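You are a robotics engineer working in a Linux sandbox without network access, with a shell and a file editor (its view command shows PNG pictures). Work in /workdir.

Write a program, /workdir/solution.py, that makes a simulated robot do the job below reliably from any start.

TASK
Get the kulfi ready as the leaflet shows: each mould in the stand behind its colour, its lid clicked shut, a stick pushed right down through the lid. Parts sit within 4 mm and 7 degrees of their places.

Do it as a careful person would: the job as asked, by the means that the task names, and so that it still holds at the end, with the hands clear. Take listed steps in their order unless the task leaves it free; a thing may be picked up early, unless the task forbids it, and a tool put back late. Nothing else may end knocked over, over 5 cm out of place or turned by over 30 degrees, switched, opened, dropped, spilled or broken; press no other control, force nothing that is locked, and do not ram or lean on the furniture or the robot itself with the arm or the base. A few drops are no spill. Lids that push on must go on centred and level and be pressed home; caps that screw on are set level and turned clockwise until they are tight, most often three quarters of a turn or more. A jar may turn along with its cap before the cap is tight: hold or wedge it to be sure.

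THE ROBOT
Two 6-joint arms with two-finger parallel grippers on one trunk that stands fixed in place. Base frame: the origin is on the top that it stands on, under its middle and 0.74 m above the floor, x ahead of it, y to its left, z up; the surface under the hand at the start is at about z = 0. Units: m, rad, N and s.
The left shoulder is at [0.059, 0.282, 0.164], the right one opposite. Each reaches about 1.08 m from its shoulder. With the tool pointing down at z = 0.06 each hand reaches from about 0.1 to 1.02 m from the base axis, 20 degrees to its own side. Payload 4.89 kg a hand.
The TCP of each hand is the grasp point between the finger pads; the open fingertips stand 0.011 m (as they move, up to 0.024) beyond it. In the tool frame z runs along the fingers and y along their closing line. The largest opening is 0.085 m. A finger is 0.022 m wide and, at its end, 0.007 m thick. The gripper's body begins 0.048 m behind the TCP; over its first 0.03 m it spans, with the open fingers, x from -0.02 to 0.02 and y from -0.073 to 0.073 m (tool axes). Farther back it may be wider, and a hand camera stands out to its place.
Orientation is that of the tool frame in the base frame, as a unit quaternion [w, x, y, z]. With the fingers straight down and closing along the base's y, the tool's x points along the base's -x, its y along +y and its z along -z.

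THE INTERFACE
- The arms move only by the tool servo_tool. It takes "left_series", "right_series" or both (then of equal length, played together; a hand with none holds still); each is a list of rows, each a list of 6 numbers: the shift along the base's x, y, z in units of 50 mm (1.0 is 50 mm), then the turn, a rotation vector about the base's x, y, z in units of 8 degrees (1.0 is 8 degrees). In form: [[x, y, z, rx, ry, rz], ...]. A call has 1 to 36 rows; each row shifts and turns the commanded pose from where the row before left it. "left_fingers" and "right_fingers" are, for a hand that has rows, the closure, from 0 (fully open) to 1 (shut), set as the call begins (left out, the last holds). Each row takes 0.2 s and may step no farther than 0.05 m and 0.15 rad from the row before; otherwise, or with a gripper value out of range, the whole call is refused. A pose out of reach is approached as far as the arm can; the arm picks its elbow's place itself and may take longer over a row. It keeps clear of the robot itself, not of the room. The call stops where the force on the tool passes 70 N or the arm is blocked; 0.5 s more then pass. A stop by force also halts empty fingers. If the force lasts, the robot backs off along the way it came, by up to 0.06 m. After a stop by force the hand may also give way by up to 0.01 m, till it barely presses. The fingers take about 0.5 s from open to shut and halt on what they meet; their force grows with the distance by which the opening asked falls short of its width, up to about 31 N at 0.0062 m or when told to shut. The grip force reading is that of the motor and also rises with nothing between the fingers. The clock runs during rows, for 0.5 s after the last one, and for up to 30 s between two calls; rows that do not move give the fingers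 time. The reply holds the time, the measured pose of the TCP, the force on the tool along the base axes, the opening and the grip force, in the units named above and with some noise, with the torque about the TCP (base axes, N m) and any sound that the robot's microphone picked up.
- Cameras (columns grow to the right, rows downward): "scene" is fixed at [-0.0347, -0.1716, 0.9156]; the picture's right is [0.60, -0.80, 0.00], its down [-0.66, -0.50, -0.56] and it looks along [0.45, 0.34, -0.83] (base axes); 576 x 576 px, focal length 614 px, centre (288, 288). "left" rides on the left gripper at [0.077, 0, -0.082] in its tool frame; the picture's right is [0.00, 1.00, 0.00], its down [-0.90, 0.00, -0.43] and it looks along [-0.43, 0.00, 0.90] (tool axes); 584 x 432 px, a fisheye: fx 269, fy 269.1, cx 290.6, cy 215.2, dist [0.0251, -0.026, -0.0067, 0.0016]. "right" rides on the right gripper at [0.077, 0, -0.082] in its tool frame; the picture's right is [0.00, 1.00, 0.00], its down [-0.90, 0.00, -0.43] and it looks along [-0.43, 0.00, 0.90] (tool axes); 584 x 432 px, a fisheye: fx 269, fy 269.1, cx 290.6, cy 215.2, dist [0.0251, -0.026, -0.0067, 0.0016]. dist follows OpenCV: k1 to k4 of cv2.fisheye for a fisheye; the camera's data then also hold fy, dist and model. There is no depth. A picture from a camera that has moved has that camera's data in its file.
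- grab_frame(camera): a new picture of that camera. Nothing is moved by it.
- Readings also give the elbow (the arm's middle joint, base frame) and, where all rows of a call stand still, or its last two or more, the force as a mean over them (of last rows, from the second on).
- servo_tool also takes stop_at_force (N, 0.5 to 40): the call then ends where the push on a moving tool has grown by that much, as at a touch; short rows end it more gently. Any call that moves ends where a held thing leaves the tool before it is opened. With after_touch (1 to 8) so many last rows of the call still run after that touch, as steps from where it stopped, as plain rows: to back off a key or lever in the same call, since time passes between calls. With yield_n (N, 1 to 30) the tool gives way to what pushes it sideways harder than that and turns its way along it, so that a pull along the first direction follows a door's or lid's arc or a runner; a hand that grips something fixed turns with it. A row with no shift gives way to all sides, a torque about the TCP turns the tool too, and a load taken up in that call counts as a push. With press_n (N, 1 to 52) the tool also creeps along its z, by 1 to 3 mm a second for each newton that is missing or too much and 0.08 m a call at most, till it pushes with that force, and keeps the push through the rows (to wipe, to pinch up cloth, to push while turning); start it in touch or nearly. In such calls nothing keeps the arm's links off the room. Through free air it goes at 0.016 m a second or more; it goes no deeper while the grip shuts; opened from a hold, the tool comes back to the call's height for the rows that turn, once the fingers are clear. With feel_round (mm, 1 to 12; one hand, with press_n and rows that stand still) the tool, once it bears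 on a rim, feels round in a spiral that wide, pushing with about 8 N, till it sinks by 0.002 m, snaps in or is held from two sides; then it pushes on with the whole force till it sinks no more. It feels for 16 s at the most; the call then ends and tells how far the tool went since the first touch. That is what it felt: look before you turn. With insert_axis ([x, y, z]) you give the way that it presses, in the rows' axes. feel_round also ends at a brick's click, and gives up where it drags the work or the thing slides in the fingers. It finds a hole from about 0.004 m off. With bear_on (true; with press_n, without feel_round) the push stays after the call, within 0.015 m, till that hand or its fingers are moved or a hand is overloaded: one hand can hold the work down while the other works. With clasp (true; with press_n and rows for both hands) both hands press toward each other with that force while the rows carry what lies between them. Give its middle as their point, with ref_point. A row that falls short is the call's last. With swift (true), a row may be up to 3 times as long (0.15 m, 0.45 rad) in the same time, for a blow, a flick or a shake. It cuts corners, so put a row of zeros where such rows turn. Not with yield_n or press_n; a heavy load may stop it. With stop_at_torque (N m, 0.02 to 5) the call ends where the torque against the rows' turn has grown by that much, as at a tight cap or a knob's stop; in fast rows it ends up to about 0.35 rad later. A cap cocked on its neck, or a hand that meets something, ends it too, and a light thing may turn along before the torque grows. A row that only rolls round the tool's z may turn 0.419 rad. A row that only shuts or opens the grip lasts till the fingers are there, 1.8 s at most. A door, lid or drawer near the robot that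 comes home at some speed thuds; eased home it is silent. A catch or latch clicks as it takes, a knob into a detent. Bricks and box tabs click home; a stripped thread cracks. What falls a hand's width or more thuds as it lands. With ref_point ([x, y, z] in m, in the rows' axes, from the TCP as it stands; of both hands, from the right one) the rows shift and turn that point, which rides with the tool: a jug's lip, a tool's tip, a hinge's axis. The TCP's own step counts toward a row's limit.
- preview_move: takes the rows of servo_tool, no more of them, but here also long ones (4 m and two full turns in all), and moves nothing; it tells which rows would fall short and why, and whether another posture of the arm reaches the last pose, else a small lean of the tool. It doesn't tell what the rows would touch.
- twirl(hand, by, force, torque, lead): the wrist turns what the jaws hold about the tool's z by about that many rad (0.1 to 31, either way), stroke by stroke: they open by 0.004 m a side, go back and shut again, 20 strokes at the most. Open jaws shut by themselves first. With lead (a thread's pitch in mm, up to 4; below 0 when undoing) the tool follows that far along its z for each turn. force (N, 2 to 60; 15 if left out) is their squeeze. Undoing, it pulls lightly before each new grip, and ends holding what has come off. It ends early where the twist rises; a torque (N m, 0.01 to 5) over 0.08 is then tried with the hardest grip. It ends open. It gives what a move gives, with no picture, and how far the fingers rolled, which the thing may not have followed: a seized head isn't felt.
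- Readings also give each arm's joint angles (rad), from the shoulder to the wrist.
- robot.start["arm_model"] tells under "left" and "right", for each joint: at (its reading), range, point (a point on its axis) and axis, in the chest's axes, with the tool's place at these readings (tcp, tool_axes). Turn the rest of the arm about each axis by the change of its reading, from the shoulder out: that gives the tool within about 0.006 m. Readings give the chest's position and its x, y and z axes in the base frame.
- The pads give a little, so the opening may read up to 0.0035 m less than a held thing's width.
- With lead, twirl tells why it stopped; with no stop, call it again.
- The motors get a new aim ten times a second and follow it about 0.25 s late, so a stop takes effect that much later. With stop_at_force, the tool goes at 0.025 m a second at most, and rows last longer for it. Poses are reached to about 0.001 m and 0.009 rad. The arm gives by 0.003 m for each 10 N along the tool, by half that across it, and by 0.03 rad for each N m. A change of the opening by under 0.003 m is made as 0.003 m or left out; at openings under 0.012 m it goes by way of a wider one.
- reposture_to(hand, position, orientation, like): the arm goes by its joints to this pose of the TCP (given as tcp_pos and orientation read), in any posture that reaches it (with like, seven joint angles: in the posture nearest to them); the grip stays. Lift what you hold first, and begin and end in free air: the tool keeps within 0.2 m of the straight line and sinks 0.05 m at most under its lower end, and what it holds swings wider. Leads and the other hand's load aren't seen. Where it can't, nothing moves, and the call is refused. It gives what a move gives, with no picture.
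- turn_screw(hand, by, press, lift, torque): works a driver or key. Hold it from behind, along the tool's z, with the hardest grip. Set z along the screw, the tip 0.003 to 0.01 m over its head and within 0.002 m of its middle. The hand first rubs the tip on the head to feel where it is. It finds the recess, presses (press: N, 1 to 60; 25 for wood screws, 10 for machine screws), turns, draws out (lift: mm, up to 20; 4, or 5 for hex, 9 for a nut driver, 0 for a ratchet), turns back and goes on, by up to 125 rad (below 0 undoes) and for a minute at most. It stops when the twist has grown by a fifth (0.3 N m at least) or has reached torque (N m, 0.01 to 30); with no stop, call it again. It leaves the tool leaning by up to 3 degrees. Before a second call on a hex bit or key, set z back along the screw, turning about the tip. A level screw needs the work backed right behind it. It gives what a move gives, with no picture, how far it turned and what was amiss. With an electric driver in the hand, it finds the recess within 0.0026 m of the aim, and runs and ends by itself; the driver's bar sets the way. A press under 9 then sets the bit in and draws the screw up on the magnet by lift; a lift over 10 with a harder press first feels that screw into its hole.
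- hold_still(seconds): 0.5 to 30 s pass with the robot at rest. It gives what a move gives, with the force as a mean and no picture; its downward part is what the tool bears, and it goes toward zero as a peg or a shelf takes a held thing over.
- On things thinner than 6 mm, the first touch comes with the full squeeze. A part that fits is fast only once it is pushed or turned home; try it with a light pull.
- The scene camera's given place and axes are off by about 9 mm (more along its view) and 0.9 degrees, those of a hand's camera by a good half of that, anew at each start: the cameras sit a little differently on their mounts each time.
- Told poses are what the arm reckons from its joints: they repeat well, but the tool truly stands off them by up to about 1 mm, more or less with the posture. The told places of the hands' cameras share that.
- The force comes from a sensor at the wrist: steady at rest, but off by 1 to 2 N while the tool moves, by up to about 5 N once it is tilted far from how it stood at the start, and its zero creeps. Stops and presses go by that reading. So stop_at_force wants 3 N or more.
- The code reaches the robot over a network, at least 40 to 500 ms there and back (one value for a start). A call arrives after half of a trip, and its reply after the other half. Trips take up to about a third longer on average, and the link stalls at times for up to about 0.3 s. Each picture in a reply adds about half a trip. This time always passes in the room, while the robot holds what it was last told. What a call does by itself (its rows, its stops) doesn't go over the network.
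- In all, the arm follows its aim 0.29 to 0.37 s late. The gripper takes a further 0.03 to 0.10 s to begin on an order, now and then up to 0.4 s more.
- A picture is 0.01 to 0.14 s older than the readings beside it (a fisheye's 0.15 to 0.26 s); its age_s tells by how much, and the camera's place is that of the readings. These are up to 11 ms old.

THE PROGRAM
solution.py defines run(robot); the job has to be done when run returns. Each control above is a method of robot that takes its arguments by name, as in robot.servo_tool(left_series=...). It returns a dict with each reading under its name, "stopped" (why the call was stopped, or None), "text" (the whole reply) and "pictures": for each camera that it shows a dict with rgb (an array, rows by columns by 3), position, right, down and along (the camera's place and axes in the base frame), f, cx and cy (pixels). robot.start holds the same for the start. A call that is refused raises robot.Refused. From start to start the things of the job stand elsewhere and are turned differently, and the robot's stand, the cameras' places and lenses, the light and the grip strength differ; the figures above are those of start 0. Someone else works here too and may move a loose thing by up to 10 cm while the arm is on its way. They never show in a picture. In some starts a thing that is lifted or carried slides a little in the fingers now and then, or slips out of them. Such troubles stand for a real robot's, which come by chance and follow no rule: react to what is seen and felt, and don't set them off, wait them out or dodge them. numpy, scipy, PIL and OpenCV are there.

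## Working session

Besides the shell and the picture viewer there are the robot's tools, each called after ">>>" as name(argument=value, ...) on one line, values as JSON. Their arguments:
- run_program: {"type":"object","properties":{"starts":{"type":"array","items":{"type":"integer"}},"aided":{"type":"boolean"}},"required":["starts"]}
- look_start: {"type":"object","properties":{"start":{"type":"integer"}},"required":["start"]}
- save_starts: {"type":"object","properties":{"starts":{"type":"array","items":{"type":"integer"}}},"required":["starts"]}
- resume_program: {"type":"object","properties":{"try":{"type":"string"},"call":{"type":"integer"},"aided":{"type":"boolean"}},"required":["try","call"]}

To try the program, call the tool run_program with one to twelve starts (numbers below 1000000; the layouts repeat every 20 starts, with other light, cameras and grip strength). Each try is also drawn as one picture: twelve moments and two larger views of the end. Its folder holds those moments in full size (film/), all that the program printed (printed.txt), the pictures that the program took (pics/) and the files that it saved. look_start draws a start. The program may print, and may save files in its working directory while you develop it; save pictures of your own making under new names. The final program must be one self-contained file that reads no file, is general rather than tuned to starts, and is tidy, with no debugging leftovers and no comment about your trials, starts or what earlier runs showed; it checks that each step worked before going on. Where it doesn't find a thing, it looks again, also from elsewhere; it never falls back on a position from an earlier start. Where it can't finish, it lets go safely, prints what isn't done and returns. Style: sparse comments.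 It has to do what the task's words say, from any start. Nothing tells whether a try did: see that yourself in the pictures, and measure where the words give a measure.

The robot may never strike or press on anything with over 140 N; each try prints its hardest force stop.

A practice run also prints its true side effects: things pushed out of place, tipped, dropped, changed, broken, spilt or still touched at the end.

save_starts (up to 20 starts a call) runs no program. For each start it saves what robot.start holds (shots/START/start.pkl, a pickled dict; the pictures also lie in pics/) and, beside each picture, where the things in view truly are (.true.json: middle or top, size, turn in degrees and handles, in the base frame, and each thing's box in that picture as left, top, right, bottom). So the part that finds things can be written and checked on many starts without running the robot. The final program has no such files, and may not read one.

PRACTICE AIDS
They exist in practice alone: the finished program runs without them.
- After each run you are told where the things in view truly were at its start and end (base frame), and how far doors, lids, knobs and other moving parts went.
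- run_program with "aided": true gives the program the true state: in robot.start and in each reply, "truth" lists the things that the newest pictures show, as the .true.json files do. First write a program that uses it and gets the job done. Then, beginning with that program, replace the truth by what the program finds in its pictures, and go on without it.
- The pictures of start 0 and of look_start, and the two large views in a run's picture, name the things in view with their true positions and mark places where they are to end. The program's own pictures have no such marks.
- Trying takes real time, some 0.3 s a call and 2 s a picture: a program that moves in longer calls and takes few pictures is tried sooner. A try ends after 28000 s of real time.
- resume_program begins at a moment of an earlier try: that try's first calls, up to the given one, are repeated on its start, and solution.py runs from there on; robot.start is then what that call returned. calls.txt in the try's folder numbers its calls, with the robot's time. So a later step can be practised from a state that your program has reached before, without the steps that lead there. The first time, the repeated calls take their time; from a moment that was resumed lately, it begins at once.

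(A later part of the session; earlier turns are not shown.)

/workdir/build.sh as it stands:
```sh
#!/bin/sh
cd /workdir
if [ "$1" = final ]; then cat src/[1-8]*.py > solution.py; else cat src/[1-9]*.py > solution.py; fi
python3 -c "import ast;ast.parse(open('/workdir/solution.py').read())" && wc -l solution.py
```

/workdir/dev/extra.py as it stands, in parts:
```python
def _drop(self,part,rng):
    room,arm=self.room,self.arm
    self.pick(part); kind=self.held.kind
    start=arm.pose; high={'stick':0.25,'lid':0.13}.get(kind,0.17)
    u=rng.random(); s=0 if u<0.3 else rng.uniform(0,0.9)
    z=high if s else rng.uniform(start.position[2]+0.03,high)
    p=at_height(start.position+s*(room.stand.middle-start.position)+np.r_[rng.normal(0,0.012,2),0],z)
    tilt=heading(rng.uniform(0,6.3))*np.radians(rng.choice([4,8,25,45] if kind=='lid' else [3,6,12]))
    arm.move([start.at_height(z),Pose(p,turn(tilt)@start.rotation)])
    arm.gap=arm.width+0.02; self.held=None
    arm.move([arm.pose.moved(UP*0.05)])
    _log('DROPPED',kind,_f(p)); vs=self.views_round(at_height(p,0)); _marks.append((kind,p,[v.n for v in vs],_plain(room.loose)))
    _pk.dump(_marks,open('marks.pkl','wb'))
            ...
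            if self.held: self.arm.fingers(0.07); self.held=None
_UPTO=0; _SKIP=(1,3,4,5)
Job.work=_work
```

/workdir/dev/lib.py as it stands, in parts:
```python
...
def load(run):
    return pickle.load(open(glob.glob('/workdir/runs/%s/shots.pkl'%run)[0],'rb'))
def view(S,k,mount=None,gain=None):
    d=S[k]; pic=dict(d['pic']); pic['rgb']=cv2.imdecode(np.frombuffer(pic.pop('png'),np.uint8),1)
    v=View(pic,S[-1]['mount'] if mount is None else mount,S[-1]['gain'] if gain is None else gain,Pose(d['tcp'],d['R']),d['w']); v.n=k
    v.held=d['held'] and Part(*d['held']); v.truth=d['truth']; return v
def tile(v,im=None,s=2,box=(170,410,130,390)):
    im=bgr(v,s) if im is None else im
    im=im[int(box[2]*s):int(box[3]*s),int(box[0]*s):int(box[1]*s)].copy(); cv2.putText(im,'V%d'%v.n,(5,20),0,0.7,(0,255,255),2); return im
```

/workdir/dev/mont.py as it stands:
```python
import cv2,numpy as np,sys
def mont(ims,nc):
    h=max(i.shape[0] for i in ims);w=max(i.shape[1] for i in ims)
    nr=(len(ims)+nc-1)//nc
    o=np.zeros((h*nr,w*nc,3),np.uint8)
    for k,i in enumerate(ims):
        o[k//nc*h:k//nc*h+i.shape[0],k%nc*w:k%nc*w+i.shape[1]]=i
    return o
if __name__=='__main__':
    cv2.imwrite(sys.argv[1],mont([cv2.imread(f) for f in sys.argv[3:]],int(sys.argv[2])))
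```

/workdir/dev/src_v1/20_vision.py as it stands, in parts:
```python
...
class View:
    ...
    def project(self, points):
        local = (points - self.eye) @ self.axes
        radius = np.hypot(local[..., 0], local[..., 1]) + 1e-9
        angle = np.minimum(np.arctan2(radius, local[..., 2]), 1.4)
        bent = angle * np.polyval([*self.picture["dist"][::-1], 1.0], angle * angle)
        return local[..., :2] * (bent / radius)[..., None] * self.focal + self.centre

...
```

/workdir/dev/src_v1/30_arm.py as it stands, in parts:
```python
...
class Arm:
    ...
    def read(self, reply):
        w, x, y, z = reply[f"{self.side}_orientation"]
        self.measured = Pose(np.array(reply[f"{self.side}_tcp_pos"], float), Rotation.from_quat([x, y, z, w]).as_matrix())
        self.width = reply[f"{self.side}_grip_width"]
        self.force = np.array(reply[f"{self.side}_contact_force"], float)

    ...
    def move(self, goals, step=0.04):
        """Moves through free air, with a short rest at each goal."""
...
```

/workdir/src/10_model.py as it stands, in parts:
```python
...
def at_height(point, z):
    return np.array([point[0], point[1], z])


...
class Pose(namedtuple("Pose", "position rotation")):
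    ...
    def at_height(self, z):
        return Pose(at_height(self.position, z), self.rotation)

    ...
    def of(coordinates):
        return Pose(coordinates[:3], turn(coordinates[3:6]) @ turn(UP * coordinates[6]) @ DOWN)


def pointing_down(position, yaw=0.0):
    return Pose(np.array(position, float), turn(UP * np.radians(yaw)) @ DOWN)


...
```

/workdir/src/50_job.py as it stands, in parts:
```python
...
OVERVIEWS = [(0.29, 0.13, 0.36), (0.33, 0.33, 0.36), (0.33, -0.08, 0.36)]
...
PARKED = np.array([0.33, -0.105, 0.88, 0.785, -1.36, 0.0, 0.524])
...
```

```bash
cd /workdir; cat src/50_job.py; cat src/90_dev.py
```

```text
# ---------------------------------------------------------------- the job

OVERVIEWS = [(0.29, 0.13, 0.36), (0.33, 0.33, 0.36), (0.33, -0.08, 0.36)]
CALIBRATION_TOUR = [(0.02, 0, 0.27, 0), (0, -0.02, 0.16, -90), (0, 0.02, 0.16, 80), (0, 0, 0.11, 0),
                    (0.1, 0.05, 0.2, 25), (0.1, -0.05, 0.2, -25)]
PARKED = np.array([0.33, -0.105, 0.88, 0.785, -1.36, 0.0, 0.524])
STEPS = ("mould", "lid", "stick")
SURE = {"lid": 0.55, "stick": 0.3}


def OFFSET():
    return 0.0


class Job:
    def __init__(self, robot):
        self.robot, self.arm, self.room = robot, Arm(robot, "left"), Room()
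        self.mount, self.gain = np.zeros(6), np.ones(3)
        self.held = None

    # moving and looking

    def look(self):
        picture = self.robot.grab_frame(camera="left")["pictures"]["left"]
        return View(picture, self.mount, self.gain, self.arm.measured, self.arm.width)

    def way(self, goal, height, bulge):
        start, end = self.arm.pose.at_height(height), goal.at_height(height)
        if not bulge:
            return [start, end]
        middle = Pose.of((start.coordinates() + end.coordinates()) / 2)
        return [start, middle.moved(bulge * unit(at_height(middle.position - ARM_BASE, 0.0))), end]

    def reachable(self, *goals):
        height = max(self.arm.pose.position[2], goals[0].position[2], 0.26)
        return self.arm.can_follow([*self.way(goals[0], height, 0.06), *goals])

    def plan_way(self, goal, ignore=None, slot=None, margin=0.012):
        """Up, across and down to the goal, as low as is safe."""
        lowest = max(self.arm.pose.position[2], goal.position[2])
        tight = min(self.room.shoulder_room([self.arm.pose, goal]), 0.006) - 0.003
        for lift, bulge in product((0, 0.015, 0.03, 0.05, 0.075, 0.1, 0.14, 0.2), (0, 0.06, 0.12)):
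            way = self.way(goal, lowest + lift, bulge)
            across = between(way[0], way, 0.015, 0.15)
            room = self.room.clearance(across, max(self.arm.gap, self.arm.width), self.held, ignore, slot)
            if room > margin and self.room.shoulder_room(across) > tight and self.arm.can_follow([*way, goal]):
                return [pose for pose, last in zip([*way, goal], [self.arm.pose, *way])
                        if np.abs(pose.coordinates() - last.coordinates()).max() > 1e-4] or [goal]
        return None

    def travel(self, goal, **options):
        way = self.plan_way(goal, **options)
        if way is None:
            raise Setback("no clear way")
        self.arm.move(way)

    def look_from(self, pose):
        self.travel(pose)
        return self.look()

    # finding things

    def views_round(self, centre):
        """Three pictures of a place, from as near above it as the arm can get."""
        views = []
        for yaw in sorted((-90, 0, 90), key=lambda yaw: -yaw * self.arm.pose.coordinates()[6]):
            for share, height in ((0, 0.2), (0.15, 0.22), (0.3, 0.25), (0.6, 0.3), (1, 0.36)):
                pose = pointing_down(at_height(centre + share * (OVERVIEWS[0] - centre), height), yaw)
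                if self.room.room_at(pose, self.arm.gap, held=self.held) > 0.013 and (way := self.plan_way(pose)):
                    self.arm.move(way)
                    views.append(self.look())
                    break
        return views

    def prepare(self):
        other = Arm(self.robot, "right")
        other.move([other.pose.at_height(0.42), pointing_down((0.42, -0.22, 0.62)), Pose.of(PARKED)])
        self.arm.move([self.arm.pose.at_height(0.38)])
        for place in OVERVIEWS:
            view = self.look_from(pointing_down(place))
            self.gain = white_balance(view.picture["rgb"])
            view.develop(self.gain)
            lids = find_lids(view, LID_Z)
            if len(lids) >= 4:
                views = self.calibrate(at_height(np.median([lid.top for lid in lids], 0), 0.0))
                if views:
                    break
        else:
            raise Setback("the lids can't be seen")
        view.aim(self.mount)
        self.room.stand = fit_stand(view, find_stand(view))
        lids = find_lids(views[0], LID_Z)
        sticks = find_standing_sticks([views[0], *views[-2:]], np.mean([lid.top for lid in lids], 0))
        sticks = [s for s in sticks if all(apart(s.top, lid.top) > 0.04 for lid in lids)]
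        self.room.loose = lids + sticks + strongest(find_standing_moulds(view), 0.03, 6)
        if sticks:
            self.room.leaflet = (max(stick.top[0] for stick in sticks) + 0.04, self.room.stand.pose[1])

    def calibrate(self, centre):
        views = [self.look_from(pointing_down(centre + place[:3], place[3])) for place in CALIBRATION_TOUR]
        lids = find_lids(views[0], LID_Z)
        if len(lids) < 3:
            return None
        self.mount, support = calibrate(views, lids)
        return views if min(support) >= 2 else None

    def survey(self, kind):
        view = self.look_from(pointing_down(OVERVIEWS[0]))
        room = self.room
        if kind in COLOURS:
            found = [m for m in find_standing_moulds(view) if room.stand.distance(m.foot) > 0.01]
            room.loose = [p for p in room.loose if p.kind not in COLOURS] + found
        elif kind == "lid":
            room.loose = [p for p in room.loose if p.kind != kind] + find_lids(view, LID_Z)

    # picking

    def plan_grasp(self, part, most_lean=180):
        def possible(grasp):
            pose = grasp_pose(part, grasp)
            return self.reachable(hover_over(pose, 0.05, 0.45), pose.moved(UP * 0.05), pose, pose.moved(UP * 0.11))

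        return cheapest(grasp_options(part, most_lean),
                        lambda g: self.room.room_at(grasp_pose(part, g), g.gap, ignore=part), possible)

    def refit(self, views, part, moves):
        others = [p for p in self.room.loose if p is not part]
        if part.kind == "stick":
            seen = fit_stick(views, part, moves)
        else:
            seen = fit(views, part, moves, colour=0.0 if part.kind == "lid" else 0.3)
        if seen.score < SURE.get(part.kind, 0.4):
            self.room.loose = others
            raise Setback(f"the {part.kind} isn't where it was")
        self.room.loose = others + [seen]
        return seen

    def pick(self, part):
        grasp = self.plan_grasp(part)
        pose = grasp_pose(part, grasp)
        clear = part.surface()[:, 2].max() + 0.04 - pose.position[2]
        hovers = [hover_over(pose, clear, 0.45)]
        if part.kind == "stick":
            hover = pose.moved(UP * (clear - 0.008))
            hovers = [hover.twisted(np.copysign(1.0, -hover.coordinates()[6])), hover]
        self.arm.gap = grasp.gap
        views = [self.look_from(hover) for hover in hovers]
        part = self.refit(views, part, level(0.003))
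        pose = grasp_pose(part, grasp)
        self.travel(pose.moved(UP * (clear - 0.008)), margin=0.003)
        if self.arm.feel(pose, 5):
            raise Setback("something is in the fingers' way")
        part = self.refit([*views, self.look()], part, level(0.001) if part.kind == "stick" else np.eye(3) * 0.001)
        pose = grasp_pose(part, grasp)
        if np.linalg.norm(pose.position - self.arm.measured.position) > 0.0012:
            self.arm.feel(pose, 5)
        self.arm.fingers(0.0)
        if abs(self.arm.width - 2 * part.shape.top_radius) > 0.003:
            raise Setback(f"the fingers didn't shut on the {part.kind}")
        self.room.loose.remove(part)
        self.held = part.relative(self.arm.measured)
        self.held.top[1] = 0.0
        if part.kind == "stick":
            self.arm.move([self.arm.pose.moved(UP * 0.04)], 0.012)

    # placing

    def holding(self, top, rotation):
        """The hand's pose that puts the top of the held part there, upright, with the least turn from that rotation."""
        rotation = turn(swing(rotation @ self.held.axis, UP)) @ rotation
        return Pose(top - rotation @ self.held.top, rotation)

    def plan_placing(self, top, slot, height, share=0.0):
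        upright = self.holding(top, DOWN).rotation
        poses = [self.holding(top, turn(UP * np.radians(yaw)) @ upright) for yaw in range(0, 360, 15)]
        gap = self.arm.width + 0.014
        pose = cheapest([(awkwardness(p), p) for p in poses],
                        lambda p: min(self.room.room_at(p, gap, slot=slot),
                                      self.room.clearance([hover_over(p, height, share)], gap, self.held) - 0.008),
                        lambda p: self.reachable(hover_over(p, height, share), p.moved(UP * height), p))
        if pose is None:
            raise Setback(f"no way to put the {self.held.kind} in")
        return pose

    def check_hold(self, view):
        """Sees how the part now sits in the fingers."""
        x, y, z = view.pose.rotation.T
        part = self.held.carried(view.pose)
        seen = fit([view], part, [x * 0.002, z * 0.003], [y * 0.08], 0.0 if part.kind == "lid" else 0.3)
        if np.abs(view.project(seen.surface()) - view.project(part.surface())).mean() < 1.5:
            return part
        self.held = seen.relative(view.pose)
        return seen

    def release(self, height):
        self.arm.fingers(self.arm.width + 0.014)
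        self.held = None
        self.arm.move([self.arm.pose.moved(UP * height)], 0.02)

    def seat_mould(self, slot):
        room = self.room
        pose = self.plan_placing(room.stand.place(slot, SEATED_RIM_Z), slot, 0.06, 0.0)
        view = self.look_from(pose.moved(UP * 0.06))
        mould = self.check_hold(view)
        filled = [s for s in SLOTS if room.stage[s]]
        stand = fit_stand(view.without([mould, *room.in_stand()]), room.stand, filled)
        if stand.score < 0.35:
            raise Setback("the stand isn't where it was")
        room.stand = stand
        pose = self.holding(stand.place(slot, SEATED_RIM_Z), pose.rotation)
        self.travel(pose.moved(UP * 0.046), margin=0.003)
        self.arm.feel(pose.moved(-UP * 0.006), 5)
        if self.held.carried(self.arm.measured).top[2] > SEATED_RIM_Z + 0.008:
            raise Setback("the mould doesn't go into the stand")
        self.release(0.045)
        view = self.look_from(hover_over(pose, 0.055, 0.45))
        seen = fit([view], Part(slot[0], stand.place(slot, SEATED_RIM_Z), shape=ABOVE_PLATE), level(0.002))
        if seen.score < 0.35 or apart(seen.top, stand.place(slot, 0)) > 0.004:
            raise Setback("the mould doesn't stand in its place")

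    def point_at(self, top, slot, height):
        """Brings the shut fingertips that high over the point; returns the pose in which they would touch it."""
        poses = [pointing_down(top + UP * fingertip(0.0), yaw) for yaw in range(0, 360, 15)]
        pose = cheapest([(awkwardness(p), p) for p in poses], lambda p: self.room.room_at(p, 0.0, slot=slot),
                        lambda p: self.reachable(p.moved(UP * height), p))
        if pose is None:
            raise Setback("no way to press")
        self.arm.gap = 0.0
        self.travel(pose.moved(UP * height), slot=slot, margin=0.003)
        return pose

    def shut_lid(self, slot):
        room = self.room
        pose = self.plan_placing(room.stand.place(slot, SHUT_LID_Z), slot, 0.035, 0.7)
        view = self.look_from(hover_over(pose, 0.035, 0.7))
        lid = self.check_hold(view)
        view = view.without([lid])
        mould = fit([view], room.finished(slot)[0], level(0.002))
        if mould.score < 0.35:
            raise Setback("the mould isn't where it was")
        top = at_height(rim_middle(view, mould.top), SHUT_LID_Z)
        pose = self.holding(top + OFFSET(), pose.rotation)
        self.travel(pose.moved(UP * 0.015), margin=0.001)
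        self.arm.snapped = False
        if self.arm.feel(pose.moved(UP * 0.005), 3, 0.0012):
            self.arm.feel_round(0.004, 12)
        else:
            self.arm.feel(pose.moved(-UP * 0.006), 6)
        if self.held.carried(self.arm.measured).top[2] > SHUT_LID_Z + 0.006:
            raise Setback("the lid doesn't go over the rim")
        if not self.arm.snapped:
            self.arm.push(26)
        self.release(0.035)
        if not self.arm.snapped:
            if not self.arm.feel(self.point_at(top, slot, 0.012).moved(-UP * 0.01), 5):
                raise Setback("there is no lid to press")
            for force in (32, 44, 56):
                self.arm.push(force)
                if self.arm.snapped:
                    break
            else:
                raise Setback("the lid doesn't click")
            self.arm.move([self.arm.pose.moved(UP * 0.02)])

    def sight_foot(self, view, z):
        """Where the held stick's foot shows, given its height."""
        ray = stick_end(view, self.held.carried(view.pose))
        if ray is None:
            raise Setback("the stick's foot can't be seen")
        return view.meet(ray, z)

    def correct_stick(self, foot, pose):
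        """Takes it that the stick has turned about the pads and slid along itself till its foot is there."""
        pinch = self.held.top - self.held.axis * (self.held.top[2] - 0.005) / self.held.axis[2]
        axis = unit(pose.position + pose.rotation @ pinch - foot)
        self.held = Part("stick", foot + axis * STICK.length, axis).relative(pose)

    def sink_stick(self, slot):
        room, arm = self.room, self.arm
        height = SHUT_LID_Z + STICK.length - SUNK_STICK_Z
        pose = self.plan_placing(room.stand.place(slot, SUNK_STICK_Z), slot, height + 0.035)
        view = self.look_from(pose.moved(UP * (height + 0.035)))
        stick = self.held.carried(view.pose)
        lid = fit([view.without([stick])], room.finished(slot)[1], level(0.002), colour=0.0)
        hole = lid_hole(view, lid.top)
        if lid.score < 0.4 or hole is None:
            raise Setback("the lid isn't where it was")
        self.correct_stick(self.sight_foot(view, stick.foot[2]), view.pose)
        for attempt in range(6):
            pose = self.holding(hole + UP * STICK.length + (OFFSET() if attempt == 0 else 0), arm.pose.rotation)
            arm.move([pose.moved(UP * 0.018)], 0.01)
            arm.feel(pose.moved(-UP * 0.008), 4, 0.002)
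            view = self.look()
            foot = self.sight_foot(view, SHUT_LID_Z)
            if apart(foot, hole) < 0.006 and arm.measured.position[2] < pose.position[2] - 0.002:
                break
            self.correct_stick(foot, view.pose)
            arm.move([arm.pose.moved(UP * 0.012)], 0.01)
        else:
            raise Setback("the stick doesn't find the hole")
        arm.feel(pose.at_height(max(pose.position[2] - height, SHUT_LID_Z + 0.03)), 35)
        if arm.measured.position[2] + PALM > SHUT_LID_Z + STICK.length - 0.008:
            self.held.top -= self.held.axis * (self.held.top[2] + PALM) / self.held.axis[2]
            raise Setback("the stick has slid up between the fingers")
        self.release(PALM + 0.03)
        self.look()
        pose = self.point_at(at_height(hole, SUNK_STICK_Z), slot, PALM)
        arm.feel(pose.moved(-UP * 0.007), 30)
        if abs(arm.measured.position[2] - pose.position[2]) > 0.003:
            raise Setback("the stick isn't right down")
        arm.move([pose.moved(UP * 0.02)])

    def recover(self):
        if self.held and self.arm.width < 0.002:
            self.held = None
        if not self.held:
            self.arm.fingers(min(self.arm.width + 0.014, OPEN))
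        self.arm.play(between(self.arm.pose, [self.arm.pose.moved(UP * 0.06)], 0.015, 0.1))
        self.arm.pose = self.arm.measured

    def work(self):
        self.prepare()
        room = self.room
        for stage, slot in product(range(3), SLOTS):
            if room.stage[slot] != stage:
                continue
            kind = STEPS[stage] if stage else slot[0]
            for attempt in range(3):
                try:
                    if not self.held:
                        if attempt:
                            self.survey(kind)
                        parts = [p for p in room.loose if p.kind == kind]
                        if not parts:
                            raise Setback(f"no {kind} is left")
                        self.pick(min(parts, key=lambda p: apart(p.top, room.stand.middle)))
                    (self.seat_mould, self.shut_lid, self.sink_stick)[stage](slot)
                    room.stage[slot] += 1
                    break
                except Setback as why:
                    print(STEPS[stage], slot, why)
                    self.recover()
            else:
                if self.held:
                    return


def run(robot):
    job = Job(robot)
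    job.work()
    job.look_from(pointing_down(OVERVIEWS[0]))


# DEV LOGGING
import pickle as _pk, time as _t, functools as _ft, traceback as _tb
_LOG = open('log.txt', 'w', buffering=1); _shots = []; _state = {'truth': None, 'n': 0}
def _f(v):
    if isinstance(v, Part): return '%s[%s tilt%.1f s%.2f]' % (v.kind, _f(v.top), v.tilt if v.axis[2] > -0.5 else 180 - v.tilt, v.score)
    if isinstance(v, Stand): return 'Stand[%.1f %.1f %.1f s%.2f]' % (v.pose[0]*1e3, v.pose[1]*1e3, np.degrees(v.pose[2]), v.score)
    if isinstance(v, Pose): c = v.coordinates(); return 'P[%s lean%.0f,%.0f tw%.0f]' % (_f(v.position), *np.degrees(c[3:5]), np.degrees(c[6]))
    if isinstance(v, View): return 'V%d' % getattr(v, 'n', -1)
    if isinstance(v, Grasp): return 'G[%s %.0f %.3f]' % (np.round(v.closing, 2), np.degrees(v.lean), v.gap)
    if isinstance(v, np.ndarray): return '(' + ' '.join('%.1f' % (x * 1e3) for x in v.ravel()[:9]) + ')'
    if isinstance(v, (list, tuple)): return '[' + ', '.join(_f(x) for x in v) + ']'
    if isinstance(v, float): return '%.4g' % v
    return str(v)
def _log(*a): print(*a, file=_LOG)
_depth = [0]
def _trace(owner, name, args=True, enter=False):
    fn = owner[name] if isinstance(owner, dict) else getattr(owner, name)
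    @_ft.wraps(fn)
    def w(*a, **k):
        shown = a if isinstance(owner, dict) else a[1:]
        if enter: _log('>>', name, _f(shown), 'call', _state['n'])
        quiet = _depth[0] > 0
        if not enter: _depth[0] += 1
        t0 = _t.process_time()
        try: r = fn(*a, **k)
        except Setback as e:
            if enter: _log('!!', name, e)
            raise
        finally:
            if not enter: _depth[0] -= 1
        dt = _t.process_time() - t0
        if not quiet and (not enter or r is not None): _log('   ', name, _f(shown[:args]) if args else '', '->', _f(r), '%.1fs' % dt if dt > 0.7 else '')
        return r
    if isinstance(owner, dict): owner[name] = w
    else: setattr(owner, name, w)
for _n in [n for n in ('fit', 'fit_stand', 'fit_stick', 'lid_hole', 'stick_end', 'find_stand', 'find_lids', 'find_standing_moulds', 'find_standing_sticks', 'find_lying', 'find_loose', 'calibrate', 'rim_middle') if n in globals()]: _trace(globals(), _n, 2)
for _n in [n for n in vars(Job) if not n.startswith('_') and n not in ('look', 'way', 'plan_way', 'reachable', 'travel', 'look_from', 'holding', 'work', 'refit')]: _trace(Job, _n, 0, True)
class _Spy:
    def __init__(s, r): s._r = r; s.start = r.start; s.Refused = r.Refused
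    def __getattr__(s, n):
        def call(**k):
            d = getattr(s._r, n)(**k); _state['n'] += 1
            if n == 'servo_tool' and 'left_series' in k:
                _log('      #%d t%.0f rows%d %s -> %s w%.1f g%.0f F%s %s %s' % (_state['n'], d['clock'], len(k['left_series']), {a: b for a, b in k.items() if not a.startswith('left_')} or '', _f(np.array(d['left_tcp_pos'])), d['left_grip_width'] * 1e3, d['left_grip_force'], d['left_contact_force'], (d['stopped'] or '')[:70], d.get('heard') or ''))
            if n == 'preview_move' and 'left hand would fall short' in d: _log('      preview', str(d['left hand would fall short'])[:150])
            if n == 'servo_tool' and 'short' in d['text']: _log('      text', d['text'][:300].replace('\n', ' '))
            if n == 'grab_frame': _state['truth'] = d.get('truth')
            return d
        return call
_look0 = Job.look
def _look(self):
    v = _look0(self); v.n = len(_shots)
    pic = dict(v.picture); pic['png'] = cv2.imencode('.png', pic.pop('rgb'))[1].tobytes()
    _shots.append(dict(pic=pic, tcp=v.pose.position, R=v.pose.rotation, w=v.gap, mount=self.mount, gain=self.gain, truth=_state['truth'], call=_state['n'],
                       held=self.held and (self.held.kind, self.held.top, self.held.axis), stand=self.room.stand and self.room.stand.pose, stage=dict(self.room.stage)))
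    near = sorted(_state['truth'] or [], key=lambda t: np.linalg.norm(np.array(t['centre']) - v.pose.position))[:2]
    _log('    LOOK V%d' % v.n, _f(v.pose), 'held', _f(self.held), ' | '.join('%s %s t%s z%s' % (t['name'], t['centre'], t.get('tilt'), t.get('foot_top_z')) for t in near))
    return v
Job.look = _look
import os as _os
_states = {}
def _plain(o):
    if isinstance(o, Part): return ('Part', o.kind, o.top, o.axis, o.score)
    if isinstance(o, Stand): return ('Stand', o.pose, o.colours, o.score)
    if isinstance(o, Box): return ('Box', *o.pose, o.half, o.height)
    if isinstance(o, list): return [_plain(x) for x in o]
    if isinstance(o, dict): return {k: _plain(x) for k, x in o.items()}
    return o
def _rich(o):
    if isinstance(o, tuple) and o and isinstance(o[0], str) and o[0] in ('Part', 'Stand', 'Box'): return globals()[o[0]](*o[1:])
    if isinstance(o, list): return [_rich(x) for x in o]
    if isinstance(o, dict): return {k: _rich(x) for k, x in o.items()}
    return o
def _keep(name):
    fn = getattr(Job, name)
    def w(self, *a, **k):
        _states[_state['n']] = dict(mount=self.mount, gain=self.gain, held=_plain(self.held), gap=self.arm.gap, room=_plain(vars(self.room)))
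        return fn(self, *a, **k)
    setattr(Job, name, w)
for _n in ('pick', 'recover', 'seat_mould', 'shut_lid', 'sink_stick', 'survey'): _keep(_n)
_prepare0 = Job.prepare
def _prepare(self):
    if self.robot.start['clock'] < 1: return _prepare0(self)
    run, call = open('/workdir/dev/resume.txt').read().split()
    st = _pk.load(open('/workdir/runs/%s/states.pkl' % run, 'rb'))[int(call)]
    self.mount, self.gain, self.held, self.arm.gap = st['mount'], st['gain'], _rich(st['held']), st['gap']
    vars(self.room).update(_rich(st['room']))
Job.prepare = _prepare
if _os.path.exists('/workdir/dev/extra.py'): exec(open('/workdir/dev/extra.py').read())
_run0 = run
def run(robot):
    try: _run0(_Spy(robot))
    except BaseException: _log(_tb.format_exc()); raise
    finally: _pk.dump(_states, open('states.pkl', 'wb')); _pk.dump(_shots, open('shots.pkl', 'wb')); _log('cpu', _t.process_time())
```

```bash
cd /workdir; cat dev/lib.py dev/sv.py dev/lg.sh dev/slides.py; cat runs/012_start43/log.txt | head -40 | cut -c1-260; cat runs/012_start40/log.txt | head -20 | cut -c1-300
```

```text
import glob,sys,pickle,time
sys.path.insert(0,'/workdir/dev')
from mont import mont
for f in sorted(glob.glob('/workdir/src/[1-8]*.py')): exec(compile(open(f).read(),f,'exec'))
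np.set_printoptions(precision=2,suppress=True,linewidth=200)
def mkview(d,mount=np.zeros(6),gain=np.ones(3),gap=None):
    return View(d['pictures']['left'],mount,gain,Pose(d['tcp'],d['R']),gap if gap is not None else d.get('w',0.085))
def bgr(v,s=1): return cv2.resize((np.clip(v.rgb,0,1)*255).astype(np.uint8)[:,:,::-1],None,fx=s,fy=s,interpolation=cv2.INTER_CUBIC)
def dots(im,uv,s=1,c=(0,255,255),r=1):
    for p in uv.reshape(-1,2): cv2.circle(im,tuple(int(round(((x+0.5)*s-0.5)*8)) for x in p),r*8,c,-1,cv2.LINE_AA,3)
def draw(im,v,part,s=1,c=(0,255,255)):
    uv,n,o,i=outline(v,part.shape,part.top[None],part.axis[None]); dots(im,uv[(o+i)>0],s,c)
def load(run):
    return pickle.load(open(glob.glob('/workdir/runs/%s/shots.pkl'%run)[0],'rb'))
def view(S,k,mount=None,gain=None):
    d=S[k]; pic=dict(d['pic']); pic['rgb']=cv2.imdecode(np.frombuffer(pic.pop('png'),np.uint8),1)
    v=View(pic,S[-1]['mount'] if mount is None else mount,S[-1]['gain'] if gain is None else gain,Pose(d['tcp'],d['R']),d['w']); v.n=k
    v.held=d['held'] and Part(*d['held']); v.truth=d['truth']; return v
def tile(v,im=None,s=2,box=(170,410,130,390)):
    im=bgr(v,s) if im is None else im
    im=im[int(box[2]*s):int(box[3]*s),int(box[0]*s):int(box[1]*s)].copy(); cv2.putText(im,'V%d'%v.n,(5,20),0,0.7,(0,255,255),2); return im
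from lib import *
# sv.py run cols mode ids...
S=load(sys.argv[1]); full=sys.argv[3]=='f'
cv2.imwrite('dev/m1.png',mont([tile(view(S,int(k)),s=1,box=(0,584,0,432)) if full else tile(view(S,int(k)),s=1.6) for k in sys.argv[4:]],int(sys.argv[2])))
#!/bin/sh
# lg.sh run from-pattern count [width]
awk -v pat="$2" '$0~pat{p=1} p' /workdir/runs/$1/log.txt | grep -v ">> plan_\|plan_placing  ->\|>> check_hold\|check_hold  ->\|>> release" | sed 's/stopped in row \([0-9]*\) (left hand): the force on the tool changed.*as muc/TOUCH\1/; s/stopped in row \([0-9]*\) (left hand): the force on the tool changed by as much/TOUCH\1/; s/tilt0.0 //g; s/stop_at_force/F/; s/^ *//' | cut -c1-${4:-200} | head -$3
from lib import *
NAME={'lid':'mould lid','stick':'bamboo stick'}
for run in sys.argv[1:]:
  for r in sorted(glob.glob('runs/'+run)):
    S=load(r[5:]); out=[]; n=0; last=None
    for k,d in enumerate(S):
        if d['held'] and d['truth'] and (k==0 or not S[k-1]['held']):
            p=Part(*d['held']).carried(Pose(d['tcp'],d['R'])); n+=1
            T=[t for t in d['truth'] if t['name']==NAME.get(p.kind,p.kind+' mould')]
            t=min(T,key=lambda t:np.linalg.norm(t['centre']-p.middle)) if T else None
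            if t is None or (p.kind=='lid' and np.linalg.norm(t['centre']-p.middle)>0.03 and d['w']>0.01): continue
            e=(t['centre']-p.middle)@d['R']*1e3
            if np.abs(e).max()>3 or abs(t['tilt']-p.tilt)>2: out.append('V%d %s e%s tilt %s/%.0f w%.1f'%(k,p.kind,e.round(1),t['tilt'],p.tilt,d['w']*1e3))
    print(r,n,out)
>> prepare [] call 0
      #2 t8 rows4  -> (578.5 193.9 380.0) w85.2 g0 F[0.1, 0.1, 0.2]  
!! prepare no clear way
Traceback (most recent call last):
  File "solution.py", line 1319, in run
    try: _run0(_Spy(robot))
         ~~~~~^^^^^^^^^^^^^
  File "solution.py", line 1224, in run
    job.work()
    ~~~~~~~~^^
  File "<string>", line 16, in _work
  File "solution.py", line 1310, in _prepare
    if self.robot.start['clock'] < 1: return _prepare0(self)
                                             ~~~~~~~~~^^^^^^
  File "solution.py", line 1252, in w
    try: r = fn(*a, **k)
             ~~^^^^^^^^^
  File "solution.py", line 954, in prepare
    view = self.look_from(pointing_down(place))
  File "solution.py", line 932, in look_from
    self.travel(pose)
    ~~~~~~~~~~~^^^^^^
  File "solution.py", line 928, in travel
    raise Setback("no clear way")
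<run_path>.Setback: no clear way

cpu 0.400113948
>> prepare [] call 0
!! prepare stopped in row 32 (right hand): the arm was blocked (forearm on something outside); the commanded pose is now the measured one
Traceback (most recent call last):
  File "solution.py", line 1319, in run
    try: _run0(_Spy(robot))
         ~~~~~^^^^^^^^^^^^^
  File "solution.py", line 1224, in run
    job.work()
    ~~~~~~~~^^
  File "<string>", line 16, in _work
  File "solution.py", line 1310, in _prepare
    if self.robot.start['clock'] < 1: return _prepare0(self)
                                             ~~~~~~~~~^^^^^^
  File "solution.py", line 1252, in w
    try: r = fn(*a, **k)
             ~~^^^^^^^^^
  File "solution.py", line 951, in prepare
    other.move([other.pose.at_height(0.42), pointing_down((0.42, -0.22, 0.62)), Pose.of(PARKED)])
    ~~~~~~~~~~^^^^^^^^^^^^^^^^^^^^^^^^^^^^^^^^^^^^^^^^^^^^^^^^^^^^^^^^^^^^^^^^^^^^^^^^^^^^^^^^^^^
  File "solution.py", line 712, in move
```

```bash
cd /workdir; grep -n "other.move" -A2 dev/src_v1/50_job.py; python3 - <<'E'
import sys; sys.path.insert(0,'dev')
from lib import *
M=pickle.load(open('runs/012_start48/marks.pkl','rb')); S=load('012_start48')
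for m in M: print(m[0],m[1]*1e3,m[2])
print(len(S))
ims=[tile(view(S,m[2][1]),s=1,box=(40,544,0,400)) for m in M]
cv2.imwrite('dev/m1.png',mont(ims,4))
E
grep -c . runs/012_start48/log.txt; cat runs/012_start48/printed.txt | head -20
```

```text
62:        other.move([other.pose.at_height(0.42), pointing_down((0.40, -0.27, 0.62))])
63-        self.arm.move([self.arm.pose.at_height(0.38)])
64-        for place in OVERVIEWS:
green [259.19 397.99 170.  ] [13, 14, 15]
orange [318.24 275.28 170.  ] [19, 20, 21]
pink [281.51 225.72 170.  ] [25, 26, 27]
lid [258.81 105.87 130.  ] [33, 34, 35]
lid [288.53  52.74 130.  ] [38, 39, 40]
lid [282.36  35.77 130.  ] [43, 44, 45]
lid [ 288.96 -123.66  130.  ] [48, 49, 50]
stick [305.1  163.61 250.  ] [60, 61, 62]
stick [316.37  89.25 250.  ] [69, 70, 71]
stick [357.84 -72.96 250.  ] [75, 76, 77]
79
425
0 ('orange', 0) the orange isn't where it was
0 ('pink', 0) the pink isn't where it was
2 ('orange', 1) the stick isn't where it was
```

View /workdir/dev/m1.png

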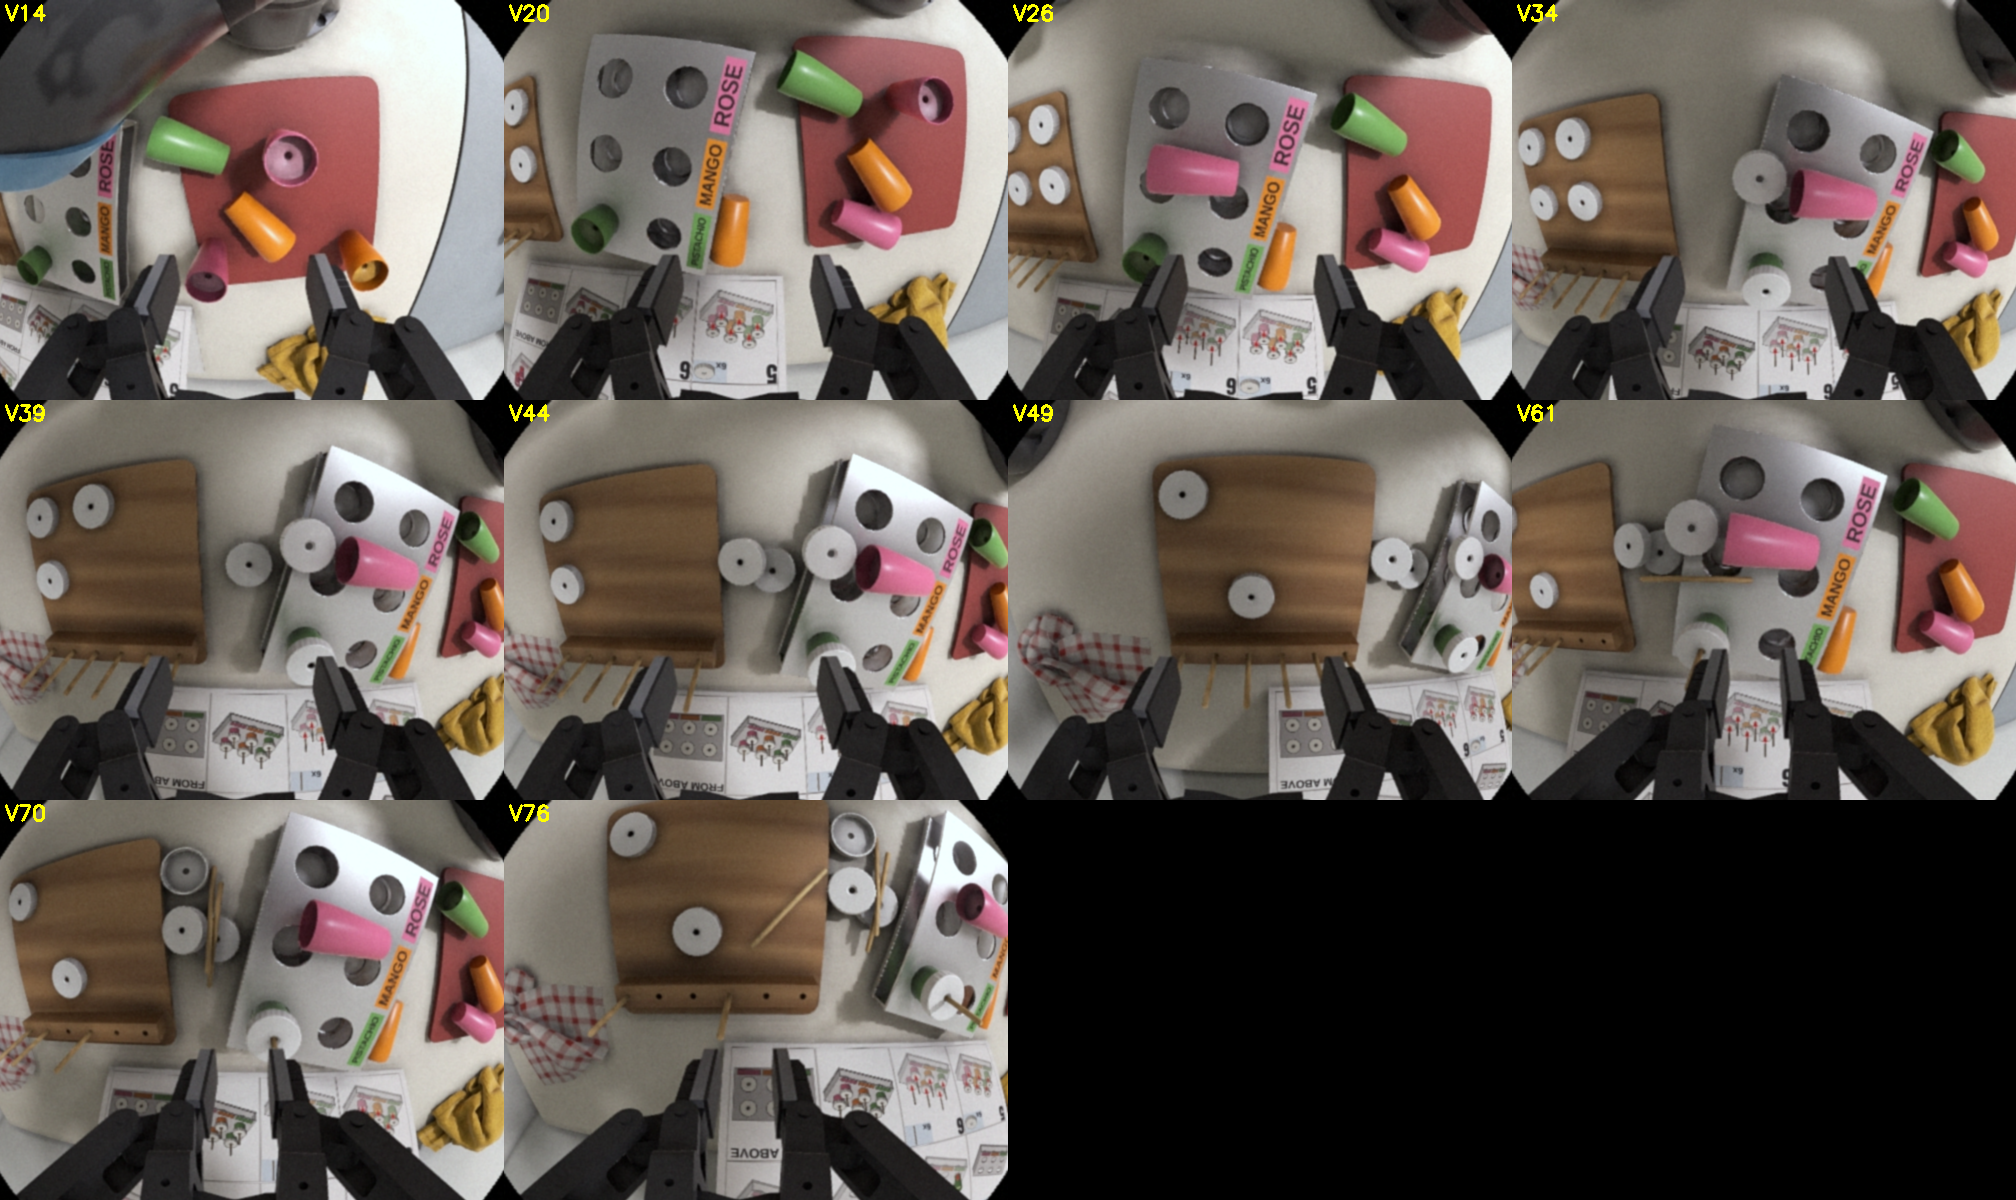

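```bash
cd /workdir; python3 - <<'E'
import re
s=open('src/50_job.py').read()
s=s.replace("PARKED = np.array([0.33, -0.105, 0.88, 0.785, -1.36, 0.0, 0.524])\n","PARKED = (0.40, -0.27, 0.62)\n")
s=s.replace("""pointing_down((0.42, -0.22, 0.62)), Pose.of(PARKED)])
        self.arm.move([self.arm.pose.at_height(0.38)])
""","""pointing_down(PARKED)])
        self.arm.move([self.arm.pose.at_height(0.38), pointing_down(at_height(OVERVIEWS[0], 0.38))])
""")
open('src/50_job.py','w').write(s)
s=open('dev/extra.py').read()
s=s.replace("_UPTO=0; _SKIP=(1,3,4,5)","_UPTO=0; _SKIP=(1,4,5)").replace("u<0.3 else rng.uniform(0,0.9)","u<0.45 else rng.uniform(0,0.7)").replace("[4,8,25,45] if","[8,25,45,60] if")
open('dev/extra.py','w').write(s)
E
./build.sh; python3 - <<'E'
import sys; sys.path.insert(0,'dev')
from lib import *
S=load('012_start48')
for t in S[76]['truth']: print(t['name'],t['centre'],t.get('tilt'),t.get('foot_top_z'),t.get('turn'))
print(S[76]['truth'][0])
ims=[]
for k in (75,76,77,48,49,50):
    v=view(S,k); c=v.project(np.array([0.24,0.02,0.01])); x,y=int(c[0]),int(c[1])
    x=min(max(x,80),500); y=min(max(y,80),350)
    ims.append(tile(v,s=3.5,box=(x-80,x+80,y-80,y+80)))
cv2.imwrite('dev/m1.png',mont(ims,3))
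E
```

```text
1321 solution.pyTraceback (most recent call last):
  File "<stdin>", line 5, in <module>
IndexError: list index out of range
```

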